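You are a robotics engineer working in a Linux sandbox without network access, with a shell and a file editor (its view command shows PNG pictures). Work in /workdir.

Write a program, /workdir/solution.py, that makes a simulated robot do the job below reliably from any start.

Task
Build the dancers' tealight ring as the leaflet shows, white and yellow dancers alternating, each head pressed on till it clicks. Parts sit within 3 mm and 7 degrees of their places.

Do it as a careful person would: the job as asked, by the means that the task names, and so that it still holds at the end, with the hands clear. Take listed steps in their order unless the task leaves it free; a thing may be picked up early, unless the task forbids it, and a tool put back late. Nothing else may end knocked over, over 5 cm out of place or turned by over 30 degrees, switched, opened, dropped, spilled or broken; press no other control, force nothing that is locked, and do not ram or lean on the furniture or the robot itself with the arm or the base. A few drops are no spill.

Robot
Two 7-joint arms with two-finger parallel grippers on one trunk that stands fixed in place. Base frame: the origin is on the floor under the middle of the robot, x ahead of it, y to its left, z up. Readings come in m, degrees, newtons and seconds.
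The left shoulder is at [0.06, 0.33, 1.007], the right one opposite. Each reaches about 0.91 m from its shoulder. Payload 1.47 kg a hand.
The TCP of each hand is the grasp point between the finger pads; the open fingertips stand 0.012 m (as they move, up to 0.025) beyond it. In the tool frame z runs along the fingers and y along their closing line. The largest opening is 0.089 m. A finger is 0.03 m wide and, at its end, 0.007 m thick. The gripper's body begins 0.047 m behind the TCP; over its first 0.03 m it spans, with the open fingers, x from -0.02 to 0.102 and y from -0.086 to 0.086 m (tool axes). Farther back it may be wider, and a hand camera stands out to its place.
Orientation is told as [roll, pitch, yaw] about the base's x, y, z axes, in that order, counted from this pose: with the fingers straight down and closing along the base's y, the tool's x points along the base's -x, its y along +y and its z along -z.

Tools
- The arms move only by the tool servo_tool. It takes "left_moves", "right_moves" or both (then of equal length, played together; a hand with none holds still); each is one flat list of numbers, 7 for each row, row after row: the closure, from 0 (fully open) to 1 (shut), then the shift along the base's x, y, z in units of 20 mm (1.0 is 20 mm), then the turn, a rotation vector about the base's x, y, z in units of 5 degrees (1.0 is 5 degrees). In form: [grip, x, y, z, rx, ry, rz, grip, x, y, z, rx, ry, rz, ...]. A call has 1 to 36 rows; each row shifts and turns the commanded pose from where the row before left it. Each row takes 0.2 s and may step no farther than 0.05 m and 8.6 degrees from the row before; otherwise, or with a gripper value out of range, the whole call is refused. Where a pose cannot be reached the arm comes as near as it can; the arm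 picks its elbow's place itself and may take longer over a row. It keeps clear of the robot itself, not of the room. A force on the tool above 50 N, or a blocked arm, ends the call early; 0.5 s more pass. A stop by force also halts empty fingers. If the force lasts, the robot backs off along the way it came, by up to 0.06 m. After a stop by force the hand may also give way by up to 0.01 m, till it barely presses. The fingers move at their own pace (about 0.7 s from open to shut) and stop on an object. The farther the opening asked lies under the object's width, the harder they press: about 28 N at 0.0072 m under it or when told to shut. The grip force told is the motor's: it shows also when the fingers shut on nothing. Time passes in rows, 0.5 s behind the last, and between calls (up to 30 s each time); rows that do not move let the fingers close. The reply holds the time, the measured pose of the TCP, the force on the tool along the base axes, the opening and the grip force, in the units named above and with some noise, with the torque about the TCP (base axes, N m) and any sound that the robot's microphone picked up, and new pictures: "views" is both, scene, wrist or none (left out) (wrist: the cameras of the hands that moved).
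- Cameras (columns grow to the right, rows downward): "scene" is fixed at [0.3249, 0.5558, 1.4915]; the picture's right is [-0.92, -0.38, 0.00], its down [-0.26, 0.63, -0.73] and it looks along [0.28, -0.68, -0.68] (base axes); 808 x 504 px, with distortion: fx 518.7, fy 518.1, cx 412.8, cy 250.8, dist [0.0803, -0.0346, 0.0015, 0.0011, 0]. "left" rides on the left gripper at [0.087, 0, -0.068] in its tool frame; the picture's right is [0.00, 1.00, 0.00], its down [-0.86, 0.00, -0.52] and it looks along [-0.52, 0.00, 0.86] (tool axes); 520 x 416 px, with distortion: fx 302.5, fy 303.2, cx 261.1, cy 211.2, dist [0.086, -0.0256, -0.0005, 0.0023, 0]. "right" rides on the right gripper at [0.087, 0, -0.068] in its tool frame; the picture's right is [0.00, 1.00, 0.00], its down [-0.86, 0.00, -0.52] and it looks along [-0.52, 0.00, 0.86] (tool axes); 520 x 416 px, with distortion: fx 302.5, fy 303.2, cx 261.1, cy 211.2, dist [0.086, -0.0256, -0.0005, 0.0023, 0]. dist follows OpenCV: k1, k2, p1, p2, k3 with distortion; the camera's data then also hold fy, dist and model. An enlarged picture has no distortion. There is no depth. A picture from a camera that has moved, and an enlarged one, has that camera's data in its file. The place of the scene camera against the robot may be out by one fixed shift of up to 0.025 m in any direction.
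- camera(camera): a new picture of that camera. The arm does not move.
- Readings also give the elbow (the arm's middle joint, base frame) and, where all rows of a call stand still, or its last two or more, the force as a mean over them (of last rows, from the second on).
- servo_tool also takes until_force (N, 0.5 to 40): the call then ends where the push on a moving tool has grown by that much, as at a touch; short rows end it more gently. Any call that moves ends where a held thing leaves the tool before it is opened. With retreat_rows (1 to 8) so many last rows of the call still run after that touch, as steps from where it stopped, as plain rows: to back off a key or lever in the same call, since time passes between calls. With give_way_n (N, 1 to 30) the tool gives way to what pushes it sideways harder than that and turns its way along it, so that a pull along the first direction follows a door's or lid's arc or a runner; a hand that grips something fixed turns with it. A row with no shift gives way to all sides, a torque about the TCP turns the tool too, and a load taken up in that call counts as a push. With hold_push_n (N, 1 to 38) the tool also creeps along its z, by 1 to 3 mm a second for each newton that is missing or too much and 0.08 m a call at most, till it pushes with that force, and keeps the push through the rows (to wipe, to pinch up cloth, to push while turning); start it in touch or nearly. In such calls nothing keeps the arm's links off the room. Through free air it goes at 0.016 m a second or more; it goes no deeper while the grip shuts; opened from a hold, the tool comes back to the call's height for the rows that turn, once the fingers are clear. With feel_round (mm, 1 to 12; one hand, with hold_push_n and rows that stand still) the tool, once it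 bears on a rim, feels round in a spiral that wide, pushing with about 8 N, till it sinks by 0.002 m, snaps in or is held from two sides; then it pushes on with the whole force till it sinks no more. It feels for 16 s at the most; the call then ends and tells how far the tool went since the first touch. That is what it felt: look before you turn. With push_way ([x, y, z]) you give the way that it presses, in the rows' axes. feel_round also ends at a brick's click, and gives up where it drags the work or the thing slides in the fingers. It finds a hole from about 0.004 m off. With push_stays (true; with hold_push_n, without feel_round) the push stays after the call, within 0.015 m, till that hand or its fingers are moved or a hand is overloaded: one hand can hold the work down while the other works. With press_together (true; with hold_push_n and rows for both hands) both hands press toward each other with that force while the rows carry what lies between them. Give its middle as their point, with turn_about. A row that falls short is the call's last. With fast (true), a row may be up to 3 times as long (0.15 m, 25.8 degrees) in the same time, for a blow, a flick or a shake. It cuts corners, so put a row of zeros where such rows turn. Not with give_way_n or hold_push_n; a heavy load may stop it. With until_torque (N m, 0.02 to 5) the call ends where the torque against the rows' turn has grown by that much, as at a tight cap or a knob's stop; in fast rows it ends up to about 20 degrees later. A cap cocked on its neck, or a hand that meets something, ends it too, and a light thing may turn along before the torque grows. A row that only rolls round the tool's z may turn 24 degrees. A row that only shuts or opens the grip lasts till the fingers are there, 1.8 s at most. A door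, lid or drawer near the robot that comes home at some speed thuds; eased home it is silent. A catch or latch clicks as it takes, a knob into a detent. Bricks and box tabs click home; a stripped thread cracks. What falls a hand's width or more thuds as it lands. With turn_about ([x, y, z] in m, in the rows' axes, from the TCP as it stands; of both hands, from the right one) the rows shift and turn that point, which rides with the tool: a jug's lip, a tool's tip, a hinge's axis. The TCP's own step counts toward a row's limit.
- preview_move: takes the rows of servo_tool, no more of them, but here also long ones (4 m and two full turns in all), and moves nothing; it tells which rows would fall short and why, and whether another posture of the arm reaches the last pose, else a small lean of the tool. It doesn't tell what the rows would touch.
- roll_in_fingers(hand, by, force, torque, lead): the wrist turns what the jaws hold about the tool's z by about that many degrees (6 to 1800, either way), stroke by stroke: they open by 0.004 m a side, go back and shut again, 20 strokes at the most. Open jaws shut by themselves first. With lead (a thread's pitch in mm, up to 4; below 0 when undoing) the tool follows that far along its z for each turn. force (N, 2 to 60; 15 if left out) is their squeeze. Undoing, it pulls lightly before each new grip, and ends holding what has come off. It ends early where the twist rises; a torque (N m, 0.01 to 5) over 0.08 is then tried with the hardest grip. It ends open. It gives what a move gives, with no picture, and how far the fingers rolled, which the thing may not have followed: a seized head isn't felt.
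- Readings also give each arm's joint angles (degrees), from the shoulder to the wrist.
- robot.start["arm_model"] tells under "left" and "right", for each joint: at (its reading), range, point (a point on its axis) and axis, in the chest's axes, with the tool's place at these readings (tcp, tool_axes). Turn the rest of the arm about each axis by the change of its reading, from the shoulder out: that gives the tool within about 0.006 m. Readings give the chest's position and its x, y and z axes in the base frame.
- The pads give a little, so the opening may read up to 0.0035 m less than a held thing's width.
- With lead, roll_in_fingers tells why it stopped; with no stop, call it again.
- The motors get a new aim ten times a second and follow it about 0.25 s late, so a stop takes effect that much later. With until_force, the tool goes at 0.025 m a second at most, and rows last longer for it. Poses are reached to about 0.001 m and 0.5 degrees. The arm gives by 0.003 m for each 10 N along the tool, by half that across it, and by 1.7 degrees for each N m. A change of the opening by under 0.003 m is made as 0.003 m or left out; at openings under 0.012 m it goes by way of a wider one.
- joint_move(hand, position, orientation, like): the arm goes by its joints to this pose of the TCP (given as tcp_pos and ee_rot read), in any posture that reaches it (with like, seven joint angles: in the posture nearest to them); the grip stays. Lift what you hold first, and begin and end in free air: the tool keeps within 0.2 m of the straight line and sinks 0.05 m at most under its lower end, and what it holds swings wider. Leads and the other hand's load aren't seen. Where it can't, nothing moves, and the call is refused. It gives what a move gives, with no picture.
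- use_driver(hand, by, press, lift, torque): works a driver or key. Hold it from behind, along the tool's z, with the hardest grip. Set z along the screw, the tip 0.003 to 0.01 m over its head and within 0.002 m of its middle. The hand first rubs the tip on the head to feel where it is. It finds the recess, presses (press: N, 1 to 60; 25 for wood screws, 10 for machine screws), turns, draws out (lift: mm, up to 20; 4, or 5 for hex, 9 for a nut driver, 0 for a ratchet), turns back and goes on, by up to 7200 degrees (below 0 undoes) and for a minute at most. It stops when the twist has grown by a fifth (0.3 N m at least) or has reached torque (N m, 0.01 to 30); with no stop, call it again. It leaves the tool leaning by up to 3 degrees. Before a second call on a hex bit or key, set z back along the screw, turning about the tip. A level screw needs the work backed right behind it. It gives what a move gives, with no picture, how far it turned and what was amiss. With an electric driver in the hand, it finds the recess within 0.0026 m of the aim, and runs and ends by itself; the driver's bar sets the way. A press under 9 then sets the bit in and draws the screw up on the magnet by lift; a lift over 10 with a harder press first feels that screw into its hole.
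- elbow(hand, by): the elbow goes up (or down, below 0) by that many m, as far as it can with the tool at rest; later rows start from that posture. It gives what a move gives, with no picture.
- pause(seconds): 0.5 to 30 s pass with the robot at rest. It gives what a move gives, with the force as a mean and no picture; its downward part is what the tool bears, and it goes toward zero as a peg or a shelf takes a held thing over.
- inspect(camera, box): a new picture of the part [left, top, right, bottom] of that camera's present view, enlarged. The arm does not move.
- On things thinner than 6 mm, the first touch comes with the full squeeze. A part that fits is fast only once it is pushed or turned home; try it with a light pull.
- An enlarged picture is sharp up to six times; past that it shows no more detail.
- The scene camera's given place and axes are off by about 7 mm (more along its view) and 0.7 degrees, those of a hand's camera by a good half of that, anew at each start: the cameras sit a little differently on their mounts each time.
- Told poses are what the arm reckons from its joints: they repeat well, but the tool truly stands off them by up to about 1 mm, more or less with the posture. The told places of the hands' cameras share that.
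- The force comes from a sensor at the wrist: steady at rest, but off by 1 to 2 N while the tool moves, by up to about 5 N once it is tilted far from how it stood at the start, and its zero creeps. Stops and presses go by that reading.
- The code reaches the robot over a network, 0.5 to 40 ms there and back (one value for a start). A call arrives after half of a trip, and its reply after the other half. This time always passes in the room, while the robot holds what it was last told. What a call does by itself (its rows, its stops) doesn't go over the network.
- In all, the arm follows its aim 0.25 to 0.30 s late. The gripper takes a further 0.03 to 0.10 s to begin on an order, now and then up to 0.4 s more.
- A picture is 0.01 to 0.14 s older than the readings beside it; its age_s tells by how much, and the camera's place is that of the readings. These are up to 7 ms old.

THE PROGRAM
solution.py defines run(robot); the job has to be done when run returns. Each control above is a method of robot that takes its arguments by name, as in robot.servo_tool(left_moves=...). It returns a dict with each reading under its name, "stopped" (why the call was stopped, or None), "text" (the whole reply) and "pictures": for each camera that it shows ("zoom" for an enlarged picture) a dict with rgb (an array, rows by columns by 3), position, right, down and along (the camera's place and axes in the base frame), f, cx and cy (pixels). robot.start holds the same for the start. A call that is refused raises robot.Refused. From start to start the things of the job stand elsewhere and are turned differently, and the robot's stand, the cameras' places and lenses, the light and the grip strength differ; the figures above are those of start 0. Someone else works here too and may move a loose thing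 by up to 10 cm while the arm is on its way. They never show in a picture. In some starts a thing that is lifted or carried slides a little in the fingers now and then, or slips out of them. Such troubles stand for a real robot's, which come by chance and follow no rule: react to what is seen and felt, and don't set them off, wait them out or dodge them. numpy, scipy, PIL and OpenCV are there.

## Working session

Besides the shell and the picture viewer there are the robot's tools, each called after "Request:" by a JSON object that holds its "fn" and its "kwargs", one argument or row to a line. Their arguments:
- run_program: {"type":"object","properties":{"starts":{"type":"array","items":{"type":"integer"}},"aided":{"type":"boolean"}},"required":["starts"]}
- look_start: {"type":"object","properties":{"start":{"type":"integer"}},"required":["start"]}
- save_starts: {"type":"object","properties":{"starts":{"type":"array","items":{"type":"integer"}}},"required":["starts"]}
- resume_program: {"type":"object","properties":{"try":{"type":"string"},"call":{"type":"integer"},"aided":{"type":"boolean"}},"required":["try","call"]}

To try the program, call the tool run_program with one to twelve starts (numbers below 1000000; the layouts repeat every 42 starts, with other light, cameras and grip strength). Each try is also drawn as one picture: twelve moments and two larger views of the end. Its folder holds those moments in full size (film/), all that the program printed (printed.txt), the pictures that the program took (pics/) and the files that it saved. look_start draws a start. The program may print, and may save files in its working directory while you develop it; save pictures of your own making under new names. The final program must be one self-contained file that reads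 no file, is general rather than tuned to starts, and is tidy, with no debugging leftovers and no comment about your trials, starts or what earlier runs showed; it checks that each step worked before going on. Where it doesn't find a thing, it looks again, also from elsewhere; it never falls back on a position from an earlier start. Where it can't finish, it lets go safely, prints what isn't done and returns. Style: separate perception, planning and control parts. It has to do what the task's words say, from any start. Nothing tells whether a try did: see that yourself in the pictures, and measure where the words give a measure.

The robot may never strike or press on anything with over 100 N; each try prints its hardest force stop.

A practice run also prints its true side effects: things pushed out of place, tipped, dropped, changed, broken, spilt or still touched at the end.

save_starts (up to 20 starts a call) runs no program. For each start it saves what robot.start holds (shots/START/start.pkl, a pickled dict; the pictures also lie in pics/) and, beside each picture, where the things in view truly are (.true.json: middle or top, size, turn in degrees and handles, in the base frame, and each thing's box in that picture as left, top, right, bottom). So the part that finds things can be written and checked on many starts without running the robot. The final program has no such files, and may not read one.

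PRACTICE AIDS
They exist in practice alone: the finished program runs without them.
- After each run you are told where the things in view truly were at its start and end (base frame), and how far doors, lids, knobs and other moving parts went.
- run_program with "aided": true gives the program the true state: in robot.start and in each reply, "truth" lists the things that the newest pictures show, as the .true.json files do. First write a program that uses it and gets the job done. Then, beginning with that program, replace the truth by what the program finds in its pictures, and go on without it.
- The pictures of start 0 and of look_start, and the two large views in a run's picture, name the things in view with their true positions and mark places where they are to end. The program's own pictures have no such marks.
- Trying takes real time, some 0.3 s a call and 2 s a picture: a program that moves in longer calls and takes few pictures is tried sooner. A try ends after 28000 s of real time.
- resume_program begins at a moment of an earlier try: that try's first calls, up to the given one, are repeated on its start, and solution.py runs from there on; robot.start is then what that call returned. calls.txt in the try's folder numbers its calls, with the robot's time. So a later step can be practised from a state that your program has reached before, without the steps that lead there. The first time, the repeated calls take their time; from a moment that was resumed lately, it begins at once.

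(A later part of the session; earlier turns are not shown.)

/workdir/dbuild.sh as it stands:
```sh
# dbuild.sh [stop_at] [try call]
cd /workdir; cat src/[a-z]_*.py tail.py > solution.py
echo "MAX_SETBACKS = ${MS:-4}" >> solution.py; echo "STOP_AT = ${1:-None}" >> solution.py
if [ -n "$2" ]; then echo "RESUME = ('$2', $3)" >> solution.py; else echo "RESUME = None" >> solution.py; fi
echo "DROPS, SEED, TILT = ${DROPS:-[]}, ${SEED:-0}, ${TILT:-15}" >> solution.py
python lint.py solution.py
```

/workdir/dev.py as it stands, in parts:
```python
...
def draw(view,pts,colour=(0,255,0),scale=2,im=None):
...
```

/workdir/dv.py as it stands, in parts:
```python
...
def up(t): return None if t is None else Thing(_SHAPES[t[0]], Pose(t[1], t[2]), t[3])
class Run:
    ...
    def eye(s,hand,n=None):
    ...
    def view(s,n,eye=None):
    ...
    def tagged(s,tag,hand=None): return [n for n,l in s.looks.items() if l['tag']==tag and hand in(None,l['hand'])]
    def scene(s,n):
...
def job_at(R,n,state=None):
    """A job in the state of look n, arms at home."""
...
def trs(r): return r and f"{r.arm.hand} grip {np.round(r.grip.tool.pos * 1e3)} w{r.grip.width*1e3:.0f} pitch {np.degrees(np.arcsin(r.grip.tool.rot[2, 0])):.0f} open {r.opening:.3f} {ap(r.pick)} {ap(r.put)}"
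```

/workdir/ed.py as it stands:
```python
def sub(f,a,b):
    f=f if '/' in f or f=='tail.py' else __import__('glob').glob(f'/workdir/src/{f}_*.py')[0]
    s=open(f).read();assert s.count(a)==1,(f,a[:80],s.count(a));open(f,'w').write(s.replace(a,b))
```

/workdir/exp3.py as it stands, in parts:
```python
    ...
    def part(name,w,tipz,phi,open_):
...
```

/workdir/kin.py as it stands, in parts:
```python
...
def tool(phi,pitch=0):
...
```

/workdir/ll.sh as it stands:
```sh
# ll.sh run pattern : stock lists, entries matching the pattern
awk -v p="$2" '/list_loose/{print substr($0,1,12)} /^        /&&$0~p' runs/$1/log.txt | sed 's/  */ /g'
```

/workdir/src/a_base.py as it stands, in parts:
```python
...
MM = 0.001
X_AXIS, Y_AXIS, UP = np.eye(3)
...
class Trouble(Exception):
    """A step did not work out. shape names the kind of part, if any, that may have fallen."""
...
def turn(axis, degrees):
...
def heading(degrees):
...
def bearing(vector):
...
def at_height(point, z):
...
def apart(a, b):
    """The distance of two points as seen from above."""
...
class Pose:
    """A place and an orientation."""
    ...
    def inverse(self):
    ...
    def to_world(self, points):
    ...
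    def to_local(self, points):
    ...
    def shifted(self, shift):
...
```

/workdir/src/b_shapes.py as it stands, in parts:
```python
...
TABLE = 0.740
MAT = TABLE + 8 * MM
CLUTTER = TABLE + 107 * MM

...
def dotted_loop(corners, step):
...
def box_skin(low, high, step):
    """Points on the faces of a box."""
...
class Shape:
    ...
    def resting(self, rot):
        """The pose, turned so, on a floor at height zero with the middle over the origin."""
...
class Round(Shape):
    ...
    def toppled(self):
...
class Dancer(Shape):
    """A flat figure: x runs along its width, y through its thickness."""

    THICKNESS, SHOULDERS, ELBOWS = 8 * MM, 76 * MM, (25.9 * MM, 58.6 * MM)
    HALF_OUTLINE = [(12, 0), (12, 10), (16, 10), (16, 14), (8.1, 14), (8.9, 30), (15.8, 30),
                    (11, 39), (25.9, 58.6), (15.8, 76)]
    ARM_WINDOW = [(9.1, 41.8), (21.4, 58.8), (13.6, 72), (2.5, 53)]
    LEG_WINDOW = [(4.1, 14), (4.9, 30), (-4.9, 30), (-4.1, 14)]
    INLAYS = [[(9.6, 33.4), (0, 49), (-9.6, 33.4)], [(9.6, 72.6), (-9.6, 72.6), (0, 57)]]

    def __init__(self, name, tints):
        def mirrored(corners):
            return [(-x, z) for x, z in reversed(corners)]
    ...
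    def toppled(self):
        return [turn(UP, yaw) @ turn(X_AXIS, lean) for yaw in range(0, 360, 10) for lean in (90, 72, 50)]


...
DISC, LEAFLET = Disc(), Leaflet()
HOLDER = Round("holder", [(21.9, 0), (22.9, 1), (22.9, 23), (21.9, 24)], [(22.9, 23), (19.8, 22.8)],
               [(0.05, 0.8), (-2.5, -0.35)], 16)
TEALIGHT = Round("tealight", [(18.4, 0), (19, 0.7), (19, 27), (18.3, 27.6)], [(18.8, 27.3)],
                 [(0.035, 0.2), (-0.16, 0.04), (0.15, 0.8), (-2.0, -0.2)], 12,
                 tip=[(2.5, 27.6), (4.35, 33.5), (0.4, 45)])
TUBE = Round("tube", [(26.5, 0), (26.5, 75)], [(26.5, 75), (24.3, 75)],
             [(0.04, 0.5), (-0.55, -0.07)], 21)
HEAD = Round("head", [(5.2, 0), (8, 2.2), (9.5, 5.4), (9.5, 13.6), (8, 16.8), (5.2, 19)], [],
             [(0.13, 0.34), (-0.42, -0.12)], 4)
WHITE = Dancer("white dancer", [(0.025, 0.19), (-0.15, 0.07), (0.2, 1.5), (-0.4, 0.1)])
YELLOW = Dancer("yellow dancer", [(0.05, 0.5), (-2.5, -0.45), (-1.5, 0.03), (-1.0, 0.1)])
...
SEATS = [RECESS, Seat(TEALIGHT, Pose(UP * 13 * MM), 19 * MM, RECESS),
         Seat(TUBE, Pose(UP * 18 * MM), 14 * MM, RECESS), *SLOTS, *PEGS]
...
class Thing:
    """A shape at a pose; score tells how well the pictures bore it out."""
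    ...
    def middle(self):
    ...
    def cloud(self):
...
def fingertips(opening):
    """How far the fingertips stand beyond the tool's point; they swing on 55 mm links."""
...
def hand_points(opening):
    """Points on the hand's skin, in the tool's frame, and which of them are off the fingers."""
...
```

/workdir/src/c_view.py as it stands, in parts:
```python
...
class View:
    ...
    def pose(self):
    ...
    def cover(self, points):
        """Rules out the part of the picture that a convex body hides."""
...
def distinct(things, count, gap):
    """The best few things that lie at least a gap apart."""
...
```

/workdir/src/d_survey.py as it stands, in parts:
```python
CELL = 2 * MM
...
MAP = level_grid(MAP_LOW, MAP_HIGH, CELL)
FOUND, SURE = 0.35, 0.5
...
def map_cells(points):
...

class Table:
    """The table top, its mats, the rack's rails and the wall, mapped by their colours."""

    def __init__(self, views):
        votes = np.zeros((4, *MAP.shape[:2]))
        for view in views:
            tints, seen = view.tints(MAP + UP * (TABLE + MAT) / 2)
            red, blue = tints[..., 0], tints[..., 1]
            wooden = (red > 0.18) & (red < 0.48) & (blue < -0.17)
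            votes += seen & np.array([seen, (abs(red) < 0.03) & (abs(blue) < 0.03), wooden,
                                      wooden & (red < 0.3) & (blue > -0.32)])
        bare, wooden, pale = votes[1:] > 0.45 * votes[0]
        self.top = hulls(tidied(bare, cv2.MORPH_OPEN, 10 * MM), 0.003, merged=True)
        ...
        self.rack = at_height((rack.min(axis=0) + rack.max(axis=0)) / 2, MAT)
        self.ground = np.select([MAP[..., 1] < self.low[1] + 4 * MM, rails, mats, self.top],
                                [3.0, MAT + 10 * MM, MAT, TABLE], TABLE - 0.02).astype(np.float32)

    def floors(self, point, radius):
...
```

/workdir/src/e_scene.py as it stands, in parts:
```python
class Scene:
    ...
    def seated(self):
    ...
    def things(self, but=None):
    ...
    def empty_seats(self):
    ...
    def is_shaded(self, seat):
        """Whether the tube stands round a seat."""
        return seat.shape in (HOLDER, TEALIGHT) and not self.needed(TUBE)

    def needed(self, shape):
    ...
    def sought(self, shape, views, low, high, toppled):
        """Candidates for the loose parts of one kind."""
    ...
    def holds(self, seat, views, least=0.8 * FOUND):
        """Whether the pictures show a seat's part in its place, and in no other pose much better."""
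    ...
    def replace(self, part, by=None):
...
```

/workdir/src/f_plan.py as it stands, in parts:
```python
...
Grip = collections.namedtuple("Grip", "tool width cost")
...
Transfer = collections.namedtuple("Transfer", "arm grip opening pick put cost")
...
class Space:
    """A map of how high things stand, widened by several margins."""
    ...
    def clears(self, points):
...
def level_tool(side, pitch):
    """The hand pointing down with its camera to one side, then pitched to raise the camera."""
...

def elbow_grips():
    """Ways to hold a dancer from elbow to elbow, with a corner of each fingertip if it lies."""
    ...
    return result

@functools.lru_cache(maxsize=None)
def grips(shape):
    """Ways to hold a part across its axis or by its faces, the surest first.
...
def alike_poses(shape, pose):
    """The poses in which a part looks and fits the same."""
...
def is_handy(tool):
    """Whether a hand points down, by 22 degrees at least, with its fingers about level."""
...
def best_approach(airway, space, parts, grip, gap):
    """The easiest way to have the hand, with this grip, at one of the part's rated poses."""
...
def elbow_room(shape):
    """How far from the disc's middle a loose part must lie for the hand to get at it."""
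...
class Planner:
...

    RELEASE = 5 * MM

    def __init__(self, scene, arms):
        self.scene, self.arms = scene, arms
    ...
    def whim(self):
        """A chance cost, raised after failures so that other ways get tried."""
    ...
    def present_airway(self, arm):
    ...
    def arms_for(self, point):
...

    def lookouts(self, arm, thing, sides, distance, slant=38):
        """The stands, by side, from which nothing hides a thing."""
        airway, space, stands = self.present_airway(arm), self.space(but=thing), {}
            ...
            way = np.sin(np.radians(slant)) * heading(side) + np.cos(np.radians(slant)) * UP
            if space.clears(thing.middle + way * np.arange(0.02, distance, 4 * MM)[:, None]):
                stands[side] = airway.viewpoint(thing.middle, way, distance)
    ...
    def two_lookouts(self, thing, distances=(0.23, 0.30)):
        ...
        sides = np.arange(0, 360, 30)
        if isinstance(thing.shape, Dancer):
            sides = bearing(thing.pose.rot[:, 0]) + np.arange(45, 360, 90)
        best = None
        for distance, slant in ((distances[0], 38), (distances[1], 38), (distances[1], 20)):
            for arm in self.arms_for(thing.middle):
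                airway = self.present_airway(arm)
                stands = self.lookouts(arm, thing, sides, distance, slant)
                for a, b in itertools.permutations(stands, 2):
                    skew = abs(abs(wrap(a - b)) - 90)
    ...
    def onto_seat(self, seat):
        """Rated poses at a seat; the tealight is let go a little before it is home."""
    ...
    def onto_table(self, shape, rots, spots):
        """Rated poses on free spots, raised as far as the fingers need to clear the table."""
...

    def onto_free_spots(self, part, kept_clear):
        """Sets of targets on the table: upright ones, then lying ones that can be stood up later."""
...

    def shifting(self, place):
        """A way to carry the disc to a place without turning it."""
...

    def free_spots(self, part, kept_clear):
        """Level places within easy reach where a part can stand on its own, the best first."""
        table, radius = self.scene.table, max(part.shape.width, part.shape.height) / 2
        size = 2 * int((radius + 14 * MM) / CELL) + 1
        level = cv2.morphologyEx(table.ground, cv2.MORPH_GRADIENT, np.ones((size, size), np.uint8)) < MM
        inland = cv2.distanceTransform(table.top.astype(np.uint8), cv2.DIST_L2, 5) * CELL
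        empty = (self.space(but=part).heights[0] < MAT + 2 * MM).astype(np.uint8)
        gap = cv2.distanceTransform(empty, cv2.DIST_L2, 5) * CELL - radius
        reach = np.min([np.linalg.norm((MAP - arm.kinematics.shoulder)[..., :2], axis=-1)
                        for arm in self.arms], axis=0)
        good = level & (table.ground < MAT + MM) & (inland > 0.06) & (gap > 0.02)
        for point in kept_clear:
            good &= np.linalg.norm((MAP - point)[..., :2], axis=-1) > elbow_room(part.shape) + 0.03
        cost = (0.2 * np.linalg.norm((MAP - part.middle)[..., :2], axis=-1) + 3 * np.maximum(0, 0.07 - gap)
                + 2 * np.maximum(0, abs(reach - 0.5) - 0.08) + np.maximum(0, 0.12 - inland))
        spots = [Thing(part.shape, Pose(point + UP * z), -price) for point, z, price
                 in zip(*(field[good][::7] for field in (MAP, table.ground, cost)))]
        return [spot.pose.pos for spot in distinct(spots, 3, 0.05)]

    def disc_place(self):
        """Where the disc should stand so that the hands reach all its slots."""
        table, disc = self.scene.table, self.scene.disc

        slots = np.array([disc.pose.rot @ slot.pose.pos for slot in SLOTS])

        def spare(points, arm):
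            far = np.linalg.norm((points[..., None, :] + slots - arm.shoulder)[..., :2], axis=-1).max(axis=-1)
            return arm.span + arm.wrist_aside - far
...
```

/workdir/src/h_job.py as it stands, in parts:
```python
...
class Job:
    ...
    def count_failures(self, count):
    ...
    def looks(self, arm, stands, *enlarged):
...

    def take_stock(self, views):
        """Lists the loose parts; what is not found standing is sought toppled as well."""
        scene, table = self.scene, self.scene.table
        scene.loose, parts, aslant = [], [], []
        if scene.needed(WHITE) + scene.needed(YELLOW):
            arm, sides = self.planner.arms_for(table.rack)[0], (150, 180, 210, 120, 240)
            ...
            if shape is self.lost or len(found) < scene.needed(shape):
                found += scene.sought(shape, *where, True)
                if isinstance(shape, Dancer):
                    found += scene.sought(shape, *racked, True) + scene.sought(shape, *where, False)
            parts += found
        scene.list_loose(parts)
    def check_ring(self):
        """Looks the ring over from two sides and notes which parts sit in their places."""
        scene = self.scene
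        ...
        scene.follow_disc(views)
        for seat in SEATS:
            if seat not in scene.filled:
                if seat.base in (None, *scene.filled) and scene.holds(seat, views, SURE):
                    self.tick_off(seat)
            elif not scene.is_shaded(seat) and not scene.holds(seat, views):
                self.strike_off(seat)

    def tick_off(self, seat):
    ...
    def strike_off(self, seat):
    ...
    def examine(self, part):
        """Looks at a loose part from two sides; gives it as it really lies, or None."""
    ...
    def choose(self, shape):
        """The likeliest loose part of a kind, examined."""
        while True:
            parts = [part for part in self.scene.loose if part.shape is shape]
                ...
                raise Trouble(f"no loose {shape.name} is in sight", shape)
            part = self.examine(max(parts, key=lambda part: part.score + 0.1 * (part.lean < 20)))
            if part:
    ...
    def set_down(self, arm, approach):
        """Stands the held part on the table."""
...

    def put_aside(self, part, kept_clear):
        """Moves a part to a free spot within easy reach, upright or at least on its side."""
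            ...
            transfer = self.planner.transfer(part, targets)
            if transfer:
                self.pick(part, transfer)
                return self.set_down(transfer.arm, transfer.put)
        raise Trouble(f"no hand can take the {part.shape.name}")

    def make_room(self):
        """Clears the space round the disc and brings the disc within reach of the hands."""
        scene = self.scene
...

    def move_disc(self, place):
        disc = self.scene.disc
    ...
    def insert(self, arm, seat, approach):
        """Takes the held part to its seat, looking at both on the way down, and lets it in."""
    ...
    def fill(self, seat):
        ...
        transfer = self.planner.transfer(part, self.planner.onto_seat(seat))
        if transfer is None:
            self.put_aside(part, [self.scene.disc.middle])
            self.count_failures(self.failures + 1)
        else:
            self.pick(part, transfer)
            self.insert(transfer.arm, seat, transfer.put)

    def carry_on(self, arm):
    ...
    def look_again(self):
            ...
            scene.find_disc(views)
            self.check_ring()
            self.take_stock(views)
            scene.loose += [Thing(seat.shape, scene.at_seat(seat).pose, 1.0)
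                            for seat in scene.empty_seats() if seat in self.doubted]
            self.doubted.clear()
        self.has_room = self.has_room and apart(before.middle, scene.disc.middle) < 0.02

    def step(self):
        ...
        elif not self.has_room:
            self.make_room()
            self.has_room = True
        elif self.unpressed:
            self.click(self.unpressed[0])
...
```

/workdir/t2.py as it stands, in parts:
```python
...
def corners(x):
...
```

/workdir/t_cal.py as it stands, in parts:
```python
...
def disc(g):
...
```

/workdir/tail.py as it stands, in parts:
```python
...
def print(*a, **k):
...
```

```bash
cd /workdir && cat > e1.py <<'E'
from ed import sub
s=open('src/f_plan.py').read()
a=s.index('def elbow_grips():');b=s.index('@functools.lru_cache(maxsize=None)\ndef grips')
s=s[:a]+'''def edge_grips():
    """Ways to hold a dancer by its edges; if it lies, with the fingers' foremost corners."""
    elbow, elbow_height = Dancer.ELBOWS
    result = []
    for pitch in (0, 15, -15):
        rot = level_tool(90, pitch)
        on_pads = UP * (fingertips(2 * elbow) - 1.5 * MM)
        result.append(Grip(Pose(UP * (elbow_height - 6 * MM) - rot @ on_pads, rot), 2 * elbow, 30))
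    for (rank, (half, height)), pitch, sense in itertools.product(
            enumerate((Dancer.ELBOWS, Dancer.FOOT)), (30, 40, 50, 60, 75, 90, 110, 130), (1, -1)):
        rot = level_tool(90, sense * pitch)
        points, bulky = hand_points(round(2 * half, 3))
        points, toward = points[~bulky] @ rot.T, np.sign(rot[1, 2])
        depths = toward * points[:, 1]
        corner = points[depths > depths.max() - 4 * MM, 2].mean()
        pos = UP * (height - corner) + Y_AXIS * toward * (2.4 * MM - depths.max())
        result.append(Grip(Pose(pos, rot), 2 * half, 30 + 30 * rank + 0.3 * abs(pitch - 60)))
    return result


'''+s[b:]
s=s.replace('elbow_grips()','edge_grips()')
a=s.index('    def onto_free_spots(');b=s.index('    def shifting(')
s=s[:a]+'''    def onto_free_spots(self, part, kept_clear, seat=None):
        """Sets of targets on the table, the most useful first.

        These are upright ones from which a seat can be served, any upright ones, and lying
        ones from which the part can be stood up.
        """
        shape, space, spots = part.shape, self.space(but=part), self.free_spots(part, kept_clear)
        rots = [turn(UP, yaw) for yaw in range(0, 360, 30)]
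        if seat:
            yield self.onto_table(shape, rots, [spot for spot in spots if self.transfer(
                Thing(shape, Pose(spot)), self.onto_seat(seat), space)])
        upright = self.onto_table(shape, rots, spots)
        yield upright
        ways = sorted(range(-150, 181, 30), key=lambda way: abs(way) + self.whim())
        for way, spot in itertools.product(ways, spots):
            rot = turn(UP, way - 90) @ turn(X_AXIS, 90)
            if self.transfer(Thing(shape, shape.resting(rot).shifted(spot)), upright, space):
                rolls = (0, 180) if isinstance(shape, Dancer) else (90, 270)
                yield self.onto_table(shape, [rot @ turn(UP, roll) for roll in rolls], [spot])

    def taking(self, arm, shape, grip, starts, space, gap):
        airway = self.airway(arm, grip.width + 2 * gap, Thing(shape, grip.tool.inverse()))
        return best_approach(airway, space, starts, grip, gap)

    def placing(self, arm, shape, grip, targets, space):
        return self.taking(arm, shape, grip, targets(grip), space, self.RELEASE)

    def transfer(self, part, targets, space=None):
        """The easiest way for either arm to carry a part to one of the targets, or None."""
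        space, best = space or self.space(but=part), None
        starts = [(pose, self.whim()) for pose in alike_poses(part.shape, part.pose)]
        fitting = [grip for grip in grips(part.shape)
                   if all(any(is_handy(pose @ grip.tool) for pose, _ in poses)
                          for poses in (starts, targets(grip)))]
        for gap in self.GAPS:
            for grip, arm in itertools.product(fitting, self.arms_for(part.middle)):
                bound = best.cost - grip.cost if best else np.inf
                if bound <= 0:
                    break
                pick = self.taking(arm, part.shape, grip, starts, space, gap)
                put = pick and pick.cost < bound and self.placing(arm, part.shape, grip, targets, space)
                if put and pick.cost + put.cost < bound:
                    best = Transfer(arm, grip, grip.width + 2 * gap, pick, put,
                                    grip.cost + pick.cost + put.cost)
            if best:
                return best
        return None

    def aside(self, part, kept_clear, seat=None):
        """A way to carry a part to a free spot, or None."""
        space, starts = self.space(but=part), [(pose, 0) for pose in alike_poses(part.shape, part.pose)]
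        if not any(self.taking(arm, part.shape, grip, starts, space, self.GAPS[-1])
                   for grip in grips(part.shape) for arm in self.arms):
            return None
        transfers = (self.transfer(part, targets, space)
                     for targets in self.onto_free_spots(part, kept_clear, seat))
        return next((transfer for transfer in transfers if transfer), None)

'''+s[b:]
a=s.index('    def free_spots(');b=s.index('    def disc_place(')
s=s[:a]+'''    def free_spots(self, part, kept_clear):
        """Level places with room for a part: the best few for either arm and for both."""
        table, radius = self.scene.table, max(part.shape.width, part.shape.height) / 2

        def distances(point):
            return np.linalg.norm((MAP - point)[..., :2], axis=-1)

        def depths(mask):
            return cv2.distanceTransform(mask.astype(np.uint8), cv2.DIST_L2, 5) * CELL

        window = np.ones((2 * int((radius + 14 * MM) / CELL) + 1,) * 2, np.uint8)
        level = cv2.morphologyEx(table.ground, cv2.MORPH_GRADIENT, window) < MM
        inland, gap = depths(table.top), depths(self.space(but=part).heights[0] < MAT + 2 * MM) - radius
        good = level & (table.ground < MAT + MM) & (inland > 0.06) & (gap > 0.02)
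        for point in kept_clear:
            good &= distances(point) > elbow_room(part.shape) + 0.03
        cost = 0.2 * distances(part.middle) + 3 * np.maximum(0, 0.07 - gap) + np.maximum(0, 0.12 - inland)
        strains = [2 * np.maximum(0, abs(distances(arm.kinematics.shoulder) - 0.5) - 0.08)
                   for arm in self.arms]
        spots = []
        for strain in (*strains, sum(strains)):
            spots += distinct([Thing(part.shape, Pose(point + UP * z), -price) for point, z, price
                               in zip(*(field[good][::7] for field in (MAP, table.ground, cost + strain)))],
                              2, 0.06)
        return [spot.pose.pos for spot in distinct(spots, 6, 0.03)]

'''+s[b:]
s=s.replace('''    RELEASE = 5 * MM

''','''    GAPS, RELEASE = (10 * MM, 5 * MM, 3 * MM), 5 * MM

''')
open('src/f_plan.py','w').write(s)
sub('b','''    THICKNESS, SHOULDERS, ELBOWS = 8 * MM, 76 * MM, (25.9 * MM, 58.6 * MM)
''','''    THICKNESS, SHOULDERS = 8 * MM, 76 * MM
    ELBOWS, FOOT = (25.9 * MM, 58.6 * MM), (16 * MM, 13 * MM)
''')
sub('b','''        return [turn(UP, yaw) @ turn(X_AXIS, lean) for yaw in range(0, 360, 10) for lean in (90, 72, 50)]''',
'''        return [turn(UP, yaw) @ turn(X_AXIS, lean)
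                for yaw in range(0, 360, 10) for lean in (108, 90, 72, 50)]''')
sub('e','''        """Whether the tube stands round a seat."""
        return seat.shape in (HOLDER, TEALIGHT) and not self.needed(TUBE)
''','''        """Whether a later part covers a seat in the ring's middle."""
        return any(not self.needed(shape) for shape in {HOLDER: (TEALIGHT, TUBE), TEALIGHT: (TUBE,)}
                   .get(seat.shape, ()))
''')
sub('h','''        for seat in SEATS:
            if seat not in scene.filled:
                if seat.base in (None, *scene.filled) and scene.holds(seat, views, SURE):
                    self.tick_off(seat)
            elif not scene.is_shaded(seat) and not scene.holds(seat, views):
                self.strike_off(seat)
''','''        empty = scene.empty_seats()
        for seat in reversed(SEATS):
            if seat not in empty and not scene.is_shaded(seat) and not scene.holds(seat, views):
                self.strike_off(seat)
        for seat in empty:
            if seat.base in (None, *scene.filled) and scene.holds(seat, views, SURE):
                self.tick_off(seat)
        return views
''')
E
python e1.py && bash dbuild.sh && grep -n "elbow_room" src/*.py
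```

```text
src/f_plan.py:278:def elbow_room(shape):
src/f_plan.py:492:            good &= distances(point) > elbow_room(part.shape) + 0.03
src/f_plan.py:525:            gap = np.linalg.norm((points - part.middle)[:, :2], axis=1) - elbow_room(part.shape)
src/h_job.py:232:                    min(apart(part.middle, point) for point in way) < elbow_room(part.shape):
```

```bash
cd /workdir && cat > e1.py <<'E'
from ed import sub
sub('h','''    def take_stock(self, views):
        """Lists the loose parts; what is not found standing is sought toppled as well."""''','''    def take_stock(self, views, ring_views=()):
        """Lists the loose parts; what is not found standing is sought toppled as well."""''')
sub('h','''                found += scene.sought(shape, *where, True)
''','''                found += scene.sought(shape, *where, True)
                if ring_views:
                    found += scene.sought(shape, ring_views, centre - 0.12, centre + 0.12, True)
''')
sub('h','''        scene, table = self.scene, self.scene.table
        scene.loose, parts, aslant = [], [], []
''','''        scene, table, centre = self.scene, self.scene.table, self.scene.disc.middle
        scene.loose, parts, aslant = [], [], []
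''')
sub('h','''            self.check_ring()
            self.take_stock(views)
''','''            self.take_stock(views, self.check_ring())
''')
sub('h','''        """Looks the ring over from two sides and notes which parts sit in their places."""''',
'''        """Looks the ring over from two sides, notes which parts sit in it and gives the pictures."""''')
sub('h','''            self.doubted.clear()
        self.has_room = self.has_room and apart(before.middle, scene.disc.middle) < 0.02
''','''            self.doubted.clear()
        self.has_room = self.has_room and bool(arm) and apart(before.middle, scene.disc.middle) < 0.02
''')
sub('h','''        """The likeliest loose part of a kind, examined."""
''','''        """A loose part of this kind, examined: one that is in the ring's way, else the likeliest."""
        def merit(part):
            return part.score + 0.1 * (part.lean < 20) + crowds(part, [self.scene.disc.middle])

''')
sub('h','''self.examine(max(parts, key=lambda part: part.score + 0.1 * (part.lean < 20)))''','''self.examine(max(parts, key=merit))''')
s=open('src/h_job.py').read()
a=s.index('    def put_aside(');b=s.index('    def move_disc(')
s=s[:a]+'''    def put_aside(self, part, kept_clear, seat=None):
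        """Moves a part to a free spot, upright or at least on its side; tells whether it could."""
        transfer = self.planner.aside(part, kept_clear, seat)
        if transfer:
            self.pick(part, transfer)
            self.set_down(transfer.arm, transfer.put)
        return bool(transfer)

    def unblock(self, part):
        """Takes away the nearest of the loose things that hem a part in."""
        others = [other for other in self.scene.loose
                  if other is not part and apart(other.middle, part.middle) < 0.13]
        for other in sorted(others, key=lambda other: apart(other.middle, part.middle)):
            other = self.examine(other)
            if other and self.put_aside(other, [self.scene.disc.middle, part.middle]):
                return
        raise Trouble(f"no hand can take the {part.shape.name}")

    def make_room(self):
        """Clears the space round the disc and brings the disc within reach of the hands."""
        scene, start = self.scene, self.scene.disc.pose.pos
        place = start if scene.filled else self.planner.disc_place()
        moving, way = apart(start, place) > MM, np.linspace(start, place, 5)
        due = [] if moving else [seat.shape for seat in scene.empty_seats()[:1]]
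        for part in [part for part in scene.loose if part.shape not in due and crowds(part, way)]:
            part = self.examine(part)
            if part and not self.put_aside(part, way) and crowds(part, way, margin=0):
                return self.unblock(part)
        if moving:
            self.move_disc(place)
        self.has_room = True

'''+s[b:]
open('src/h_job.py','w').write(s)
sub('h','''            self.make_room()
            self.has_room = True
''','''            self.make_room()
''')
sub('h','''        if transfer is None:
            self.put_aside(part, [self.scene.disc.middle])
            self.count_failures(self.failures + 1)
        else:
            self.pick(part, transfer)
            self.insert(transfer.arm, seat, transfer.put)
''','''        if transfer:
            self.pick(part, transfer)
            return self.insert(transfer.arm, seat, transfer.put)
        if not self.put_aside(part, [self.scene.disc.middle], seat):
            self.unblock(part)
        self.count_failures(self.failures + 1)
''')
sub('f','''def elbow_room(shape):
    """How far from the disc's middle a loose part must lie for the hand to get at it."""
    return DISC.width / 2 + shape.width / 2 + 16 * MM
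''','''def elbow_room(shape):
    """How far from the disc's middle a loose part must lie for the hand to get at it."""
    return DISC.width / 2 + shape.width / 2 + 16 * MM


def crowds(part, centres, margin=16 * MM):
    """Whether a loose part is too near a disc at any of these places; racked dancers never are."""
    if isinstance(part.shape, Dancer):
        if part.lean < 20 and part.pose.pos[2] < MAT + 4 * MM:
            return False
        margin *= 3
    gaps = np.linalg.norm((part.cloud[:, None] - np.array(centres))[..., :2], axis=-1)
    return bool(gaps.min() < DISC.width / 2 + margin)
''')
sub('f','''        if isinstance(thing.shape, Dancer):
            sides = bearing(thing.pose.rot[:, 0]) + np.arange(45, 360, 90)
        best = None
        for distance, slant in ((distances[0], 38), (distances[1], 38), (distances[1], 20)):
            for arm in self.arms_for(thing.middle):
                airway = self.present_airway(arm)
                stands = self.lookouts(arm, thing, sides, distance, slant)
''','''        if isinstance(thing.shape, Dancer) and thing.lean < 45:
            sides = bearing(thing.pose.rot[:, 0]) + np.arange(45, 360, 90)
        best, (near, far) = None, distances
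        for distance, slant, clear in ((near, 38, True), (far, 38, True), (far, 20, True), (far, 20, False)):
            for arm in self.arms_for(thing.middle) if clear or not best else ():
                airway = self.present_airway(arm)
                stands = self.lookouts(arm, thing, sides, distance, slant, clear)
''')
sub('f','''    def lookouts(self, arm, thing, sides, distance, slant=38):
        """The stands, by side, from which nothing hides a thing."""''','''    def lookouts(self, arm, thing, sides, distance, slant, clear=True):
        """The stands, by side, that show a thing; if clear, with nothing in front of its middle."""''')
sub('f','''            if space.clears(thing.middle + way * np.arange(0.02, distance, 4 * MM)[:, None]):''','''            if not clear or space.clears(thing.middle + way * np.arange(0.02, distance, 4 * MM)[:, None]):''')
E
python e1.py && bash dbuild.sh && cat > t1.py <<'E'
from dv import *
R=Run('017_start10')
job=job_at(R,R.tagged('examine')[1]);sc,pl=job.scene,job.planner
for shape,seat in ((HOLDER,SEATS[0]),(TEALIGHT,SEATS[1])):
    part=[t for t in sc.loose if t.shape is shape][0];part.pose.pos[2]=.74
    t0=time.time();print(trs(pl.transfer(part,pl.onto_seat(seat))),trs(pl.aside(part,[sc.disc.middle],seat)),time.time()-t0)
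for s,shape in ((15,YELLOW),(18,YELLOW),(13,WHITE),(14,YELLOW),(19,YELLOW),(16,WHITE),(11,HEAD)):
    R=Run(f'017_start{s}')
    for n in sorted(R.looks)[::-1]:
        st=R.looks[n]['state']
        if 'loose' in st and any(t[0]==shape.name and (up(t).lean>40 or shape is HEAD) for t in st['loose']): break
    job=job_at(R,n);sc,pl=job.scene,job.planner
    part=max([t for t in sc.loose if t.shape is shape and (t.lean>40 or shape is HEAD)],key=lambda t:t.score)
    seat=[q for q in sc.empty_seats() if q.shape is shape][0]
    t0=time.time();print(s,n,np.round(part.middle,3),round(part.lean),round(part.score,2),crowds(part,[sc.disc.middle]),'\n  ',trs(pl.transfer(part,pl.onto_seat(seat))),'\n  ',trs(pl.aside(part,[sc.disc.middle],seat)),round(time.time()-t0,1))
E
python t1.py
```

```text
None right grip [ 9.  0. 33.] w46 pitch 30 open 0.066 [[ 0.867 -0.326  0.773] tilt 29 cam -1 c22 lean 1 z 0.7400] [[ 0.504 -0.105  0.773] tilt 30 cam 60 c31 lean 0 z 0.7400] 1.3319261074066162
right grip [13.  0. 33.] w38 pitch 45 open 0.058 [[ 0.894 -0.229  0.774] tilt 45 cam 0 c31 lean 0 z 0.7400] [[0.591 0.013 0.792] tilt 45 cam 35 c51 lean 0 z 0.7590] right grip [13.  0. 33.] w38 pitch 45 open 0.058 [[ 0.894 -0.229  0.774] tilt 45 cam 0 c31 lean 0 z 0.7400] [[ 0.502 -0.089  0.773] tilt 45 cam -30 c41 lean 0 z 0.7400] 4.67809271812439
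15 589 [0.584 0.146 0.743] 90 0.6 True 
   None 
   None 0.1
18 572 [0.465 0.248 0.746] 90 0.62 True 
   None 
   None 0.1
13 427 [ 0.654 -0.024  0.761] 89 0.51 True 
   None 
   None 0.1
14 503 [ 0.486 -0.034  0.754] 98 0.37 True 
   left grip [  0. -23.  59.] w52 pitch 60 open 0.072 [[ 0.47  -0.042  0.774] tilt 39 cam -146 c30 lean 98 z 0.7599] [[ 0.493 -0.038  0.807] tilt 60 cam 9 c53 lean 0 z 0.7480] 
   left grip [  0. -23.  59.] w52 pitch 60 open 0.072 [[ 0.47  -0.042  0.774] tilt 39 cam -146 c30 lean 98 z 0.7599] [[0.495 0.364 0.799] tilt 60 cam -0 c36 lean 0 z 0.7400] 0.6
19 482 [0.641 0.073 0.762] 90 0.53 True 
   None 
   left grip [  0. -25.  16.] w32 pitch 70 open 0.052 [[0.643 0.101 0.786] tilt 20 cam -95 c45 lean 90 z 0.7614] [[0.64  0.402 0.769] tilt 20 cam 150 c18 lean 90 z 0.7440] 1.6
16 466 [0.607 0.455 0.749] 88 0.81 False 
   None 
   left grip [ 0. 23. 59.] w52 pitch -60 open 0.072 [[0.622 0.458 0.772] tilt 29 cam 171 c64 lean 88 z 0.7472] [[0.597 0.54  0.804] tilt 60 cam 120 c81 lean 0 z 0.7453] 0.6
11 824 [0.693 0.02  0.751] 0 0.61 False 
   None 
   None 2.9
```

```bash
cd /workdir && cat > cover.py <<'E'
# coverage of the planner for fallen parts: python cover.py RUN shape nfilled count
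from dv import *
def trial(R,kind,nf,count,seed=0,draw_=True):
    job=job_at(R,R.tagged('insert')[0]);sc,pl=job.scene,job.planner
    first=job_at(R,R.tagged('examine')[0]).scene
    rng=np.random.default_rng(seed)
    sc.filled=SEATS[:nf];seat=SEATS[nf];shape=seat.shape
    loose=[]
    for s in (WHITE,YELLOW,HEAD):
        loose+=[t for t in first.loose if t.shape is s][:sc.needed(s)-(s is shape)]
    res=[];S=2
    im=cv2.cvtColor(np.clip((Space(sc.table,sc.things()[:2]+sc.seated()+loose).heights[0]-.73)/.06*200,0,200).astype(np.uint8),cv2.COLOR_GRAY2BGR);im=cv2.resize(im,None,fx=S,fy=S)
    while len(res)<count:
        if shape is HEAD:
            p=sc.disc.middle+heading(rng.uniform(0,360))*rng.uniform(.04,.2);rot=shape.toppled()[rng.integers(25)] if rng.random()<.6 else np.eye(3)
        else:
            a=sc.table.rack+rng.normal(0,.04,3);b=sc.disc.middle+rng.normal(0,.04,3);p=a+(b-a)*np.clip(rng.uniform(-.3,1.3),0,1)+heading(rng.uniform(0,360))*.045
            rot=turn(UP,rng.uniform(0,360))@turn(X_AXIS,90)
        sc.loose=list(loose);h=Space(sc.table,sc.things()).heights[0]
        t=Thing(shape,shape.resting(rot).shifted(at_height(p,0)));under=h[map_cells(t.cloud)]
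        if under.max()>.77 or under.min()<.73: continue
        if (under>under.max()-.001).mean()<.55: continue
        t=Thing(shape,t.pose.shifted(UP*float(under.max())),.8);sc.loose.append(t)
        r=pl.transfer(t,pl.onto_seat(seat)) if shape is HEAD else None
        r=r or pl.aside(t,[sc.disc.middle],seat)
        k=0 if r else 2
        if not r:
            sc.loose=[t];k=1 if pl.aside(t,[sc.disc.middle],seat) else 2
        res.append(k)
        P=t.cloud[::3];rr,cc=map_cells(P)
        for x,y in zip(rr,cc): im[x*S:x*S+S,y*S:y*S+S]=[(0,255,0),(0,200,255),(0,0,255)][k]
    print(R.dir[-12:],shape.name,nf,np.bincount(res,minlength=3))
    r,c=map_cells(sc.disc.middle);return im[(r-110)*S:(r+110)*S,(c-110)*S:(c+200)*S][::-1,::-1]
if __name__=='__main__':
    ims=[trial(Run(r),None,nf,int(sys.argv[2])) for r in ('017_start15','017_start18','017_start13') for nf in eval(sys.argv[1])]
    k=len(eval(sys.argv[1]));cv2.imwrite('pics/a.png',np.vstack([np.hstack(ims[i:i+k]) for i in range(0,len(ims),k)]))
E
time python cover.py "(3,6,8)" 20
```

```text
/017_start15 white dancer 3 [15  3  2]
/017_start15 yellow dancer 6 [18  2  0]
/017_start15 yellow dancer 8 [16  0  4]
/017_start18 white dancer 3 [14  3  3]
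/017_start18 yellow dancer 6 [14  3  3]
/017_start18 yellow dancer 8 [16  0  4]
/017_start13 white dancer 3 [16  2  2]
/017_start13 yellow dancer 6 [18  2  0]
/017_start13 yellow dancer 8 [20  0  0]
real	2m25.691s
user	3m15.269s
sys	0m2.421s
```

View /workdir/pics/a.png

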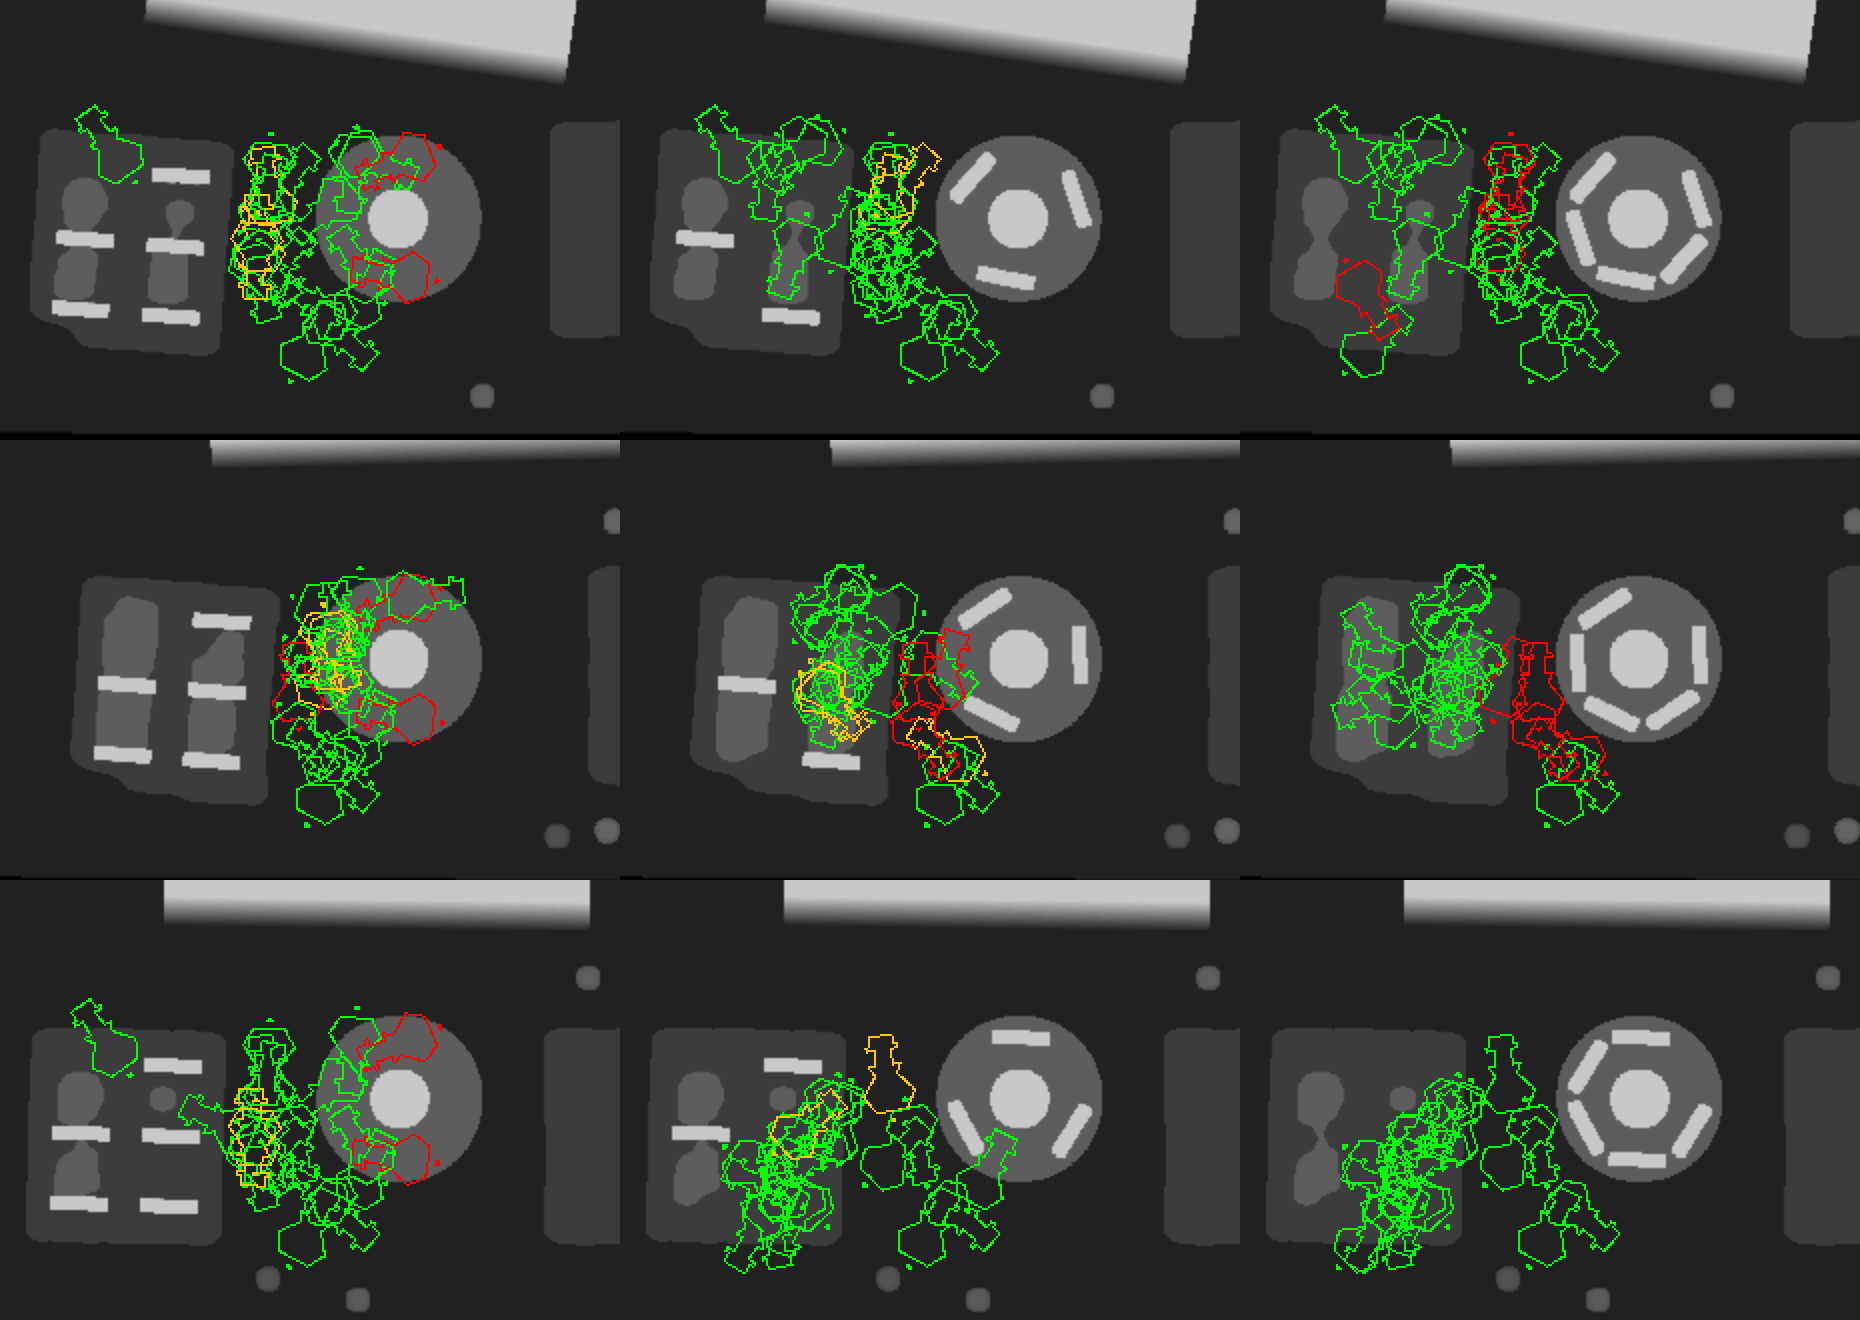

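```bash
cd /workdir && cat > t1.py <<'E'
from dv import *
R=Run('017_start14')
n=R.tagged('survey','left')[0];v=R.view(n)
sc=R.scene(R.tagged('examine')[0])
ds=[t for t in sc.loose if isinstance(t.shape,Dancer)]
for t in ds: print(np.round(t.pose.pos,4),round(bearing(t.pose.rot[:,0])))
ims=[]
for n in (n,R.tagged('take_stock')[1]):
    v=R.view(n)
    P=np.vstack([t.pose.to_world(dotted_loop(np.array([(1,1,0),(-1,1,0),(-1,-1,0),(1,-1,0)])*(.023,.035,0)+UP*.01,.002)[0]) for t in ds])
    ims.append(draw(v,P,scale=2))
cv2.imwrite('pics/a.png',np.hstack(ims))
E
python t1.py
```

```text
[0.5187 0.1276 0.7484] 108
[0.5587 0.2342 0.7484] 107
[0.6256 0.2549 0.7484] 108
[0.5856 0.1482 0.7483] 108
[0.4925 0.2138 0.7479] 107
[0.6521 0.1689 0.7487] 107
```

View /workdir/pics/a.png

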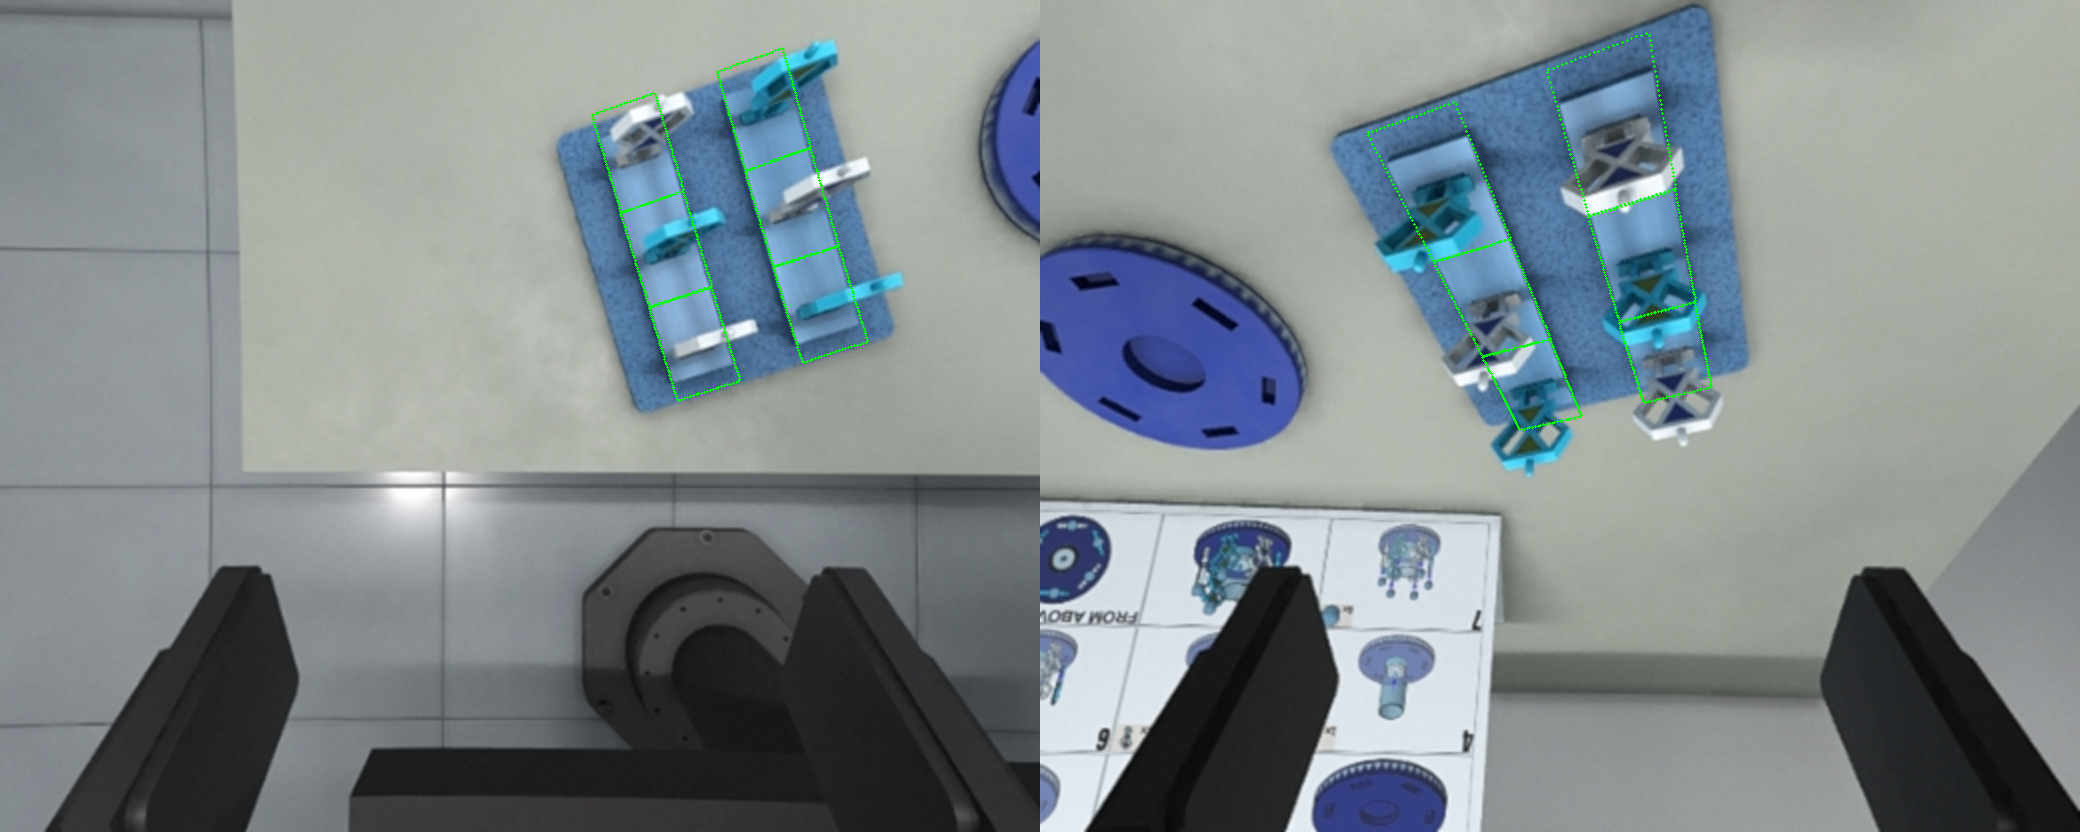

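```bash
cd /workdir && cat > e1.py <<'E'
from ed import sub
sub('d','''        self.ground = np.select([MAP[..., 1] < self.low[1] + 4 * MM, rails, mats, self.top],
                                [3.0, MAT + 10 * MM, MAT, TABLE], TABLE - 0.02).astype(np.float32)
''','''        self.ground = np.select([MAP[..., 1] < self.low[1] + 4 * MM, mats, self.top],
                                [3.0, MAT, TABLE], TABLE - 0.02).astype(np.float32)

    def add_rails(self, parts):
        """The rack's rails run under the rows of dancers that stand in it."""
        racked = [part.pose for part in parts if is_racked(part) and apart(part.middle, self.rack) < 0.13]
        patch = box_skin((-23 * MM, -22 * MM, 0), (23 * MM, 22 * MM, 0), 0.05)
        for a, b in itertools.product(racked, repeat=2):
            if abs(a.to_local(b.pos)[0]) < 0.012:
                rows, columns = map_cells(np.vstack([a.to_world(patch), b.to_world(patch)]))
                corners = np.column_stack([columns, rows]).astype(np.int32)
                cv2.fillConvexPoly(self.ground, cv2.convexHull(corners), RAIL)
''')
sub('d','''class Table:
''','''def is_racked(part):
    return isinstance(part.shape, Dancer) and part.lean < 20 and part.pose.pos[2] < MAT + 4 * MM


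class Table:
''')
sub('b','''MAT = TABLE + 8 * MM
''','''MAT, RAIL = TABLE + 8 * MM, TABLE + 18 * MM
''')
sub('f','''    if isinstance(part.shape, Dancer):
        if part.lean < 20 and part.pose.pos[2] < MAT + 4 * MM:
            return False
        margin *= 3
    gaps = np.linalg.norm((part.cloud[:, None] - np.array(centres))[..., :2], axis=-1)
    return bool(gaps.min() < DISC.width / 2 + margin)
''','''    gaps = np.linalg.norm((part.cloud[:, None] - np.array(centres))[..., :2], axis=-1)
    margin *= 3 if isinstance(part.shape, Dancer) else 1
    return bool(gaps.min() < DISC.width / 2 + margin) and not is_racked(part)
''')
sub('f','''    for (rank, (half, height)), pitch, sense in itertools.product(
            enumerate((Dancer.ELBOWS, Dancer.FOOT)), (30, 40, 50, 60, 75, 90, 110, 130), (1, -1)):
''','''    for (rank, (half, height)), short, pitch, sense in itertools.product(
            enumerate((Dancer.ELBOWS, Dancer.FOOT)), (1.6, 3.2), (30, 40, 50, 60, 75, 90, 110, 130), (1, -1)):
''')
sub('f','''        pos = UP * (height - corner) + Y_AXIS * toward * (2.4 * MM - depths.max())
        result.append(Grip(Pose(pos, rot), 2 * half, 30 + 30 * rank + 0.3 * abs(pitch - 60)))
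''','''        pos = UP * (height - corner) + Y_AXIS * toward * (Dancer.THICKNESS / 2 - short * MM - depths.max())
        result.append(Grip(Pose(pos, rot), 2 * half, 15 + 30 * rank + 10 * short + 0.3 * abs(pitch - 60)))
''')
sub('h','''        self.take_stock(views)

''','''        self.take_stock(views)
        self.scene.table.add_rails(self.scene.loose)

''')
E
python e1.py && MS=12 bash dbuild.sh && cat > t1.py <<'E'
from dv import *
R=Run('017_start14')
sc=R.scene(R.tagged('examine')[0])
sc.table.ground[(sc.table.ground>MAT+.001)&(sc.table.ground<1)]=MAT
sc.table.add_rails(sc.loose)
print((abs(sc.table.ground-RAIL)<1e-4).sum()*4/46/2)
E
python t1.py
```

```text
197.82608695652175
```

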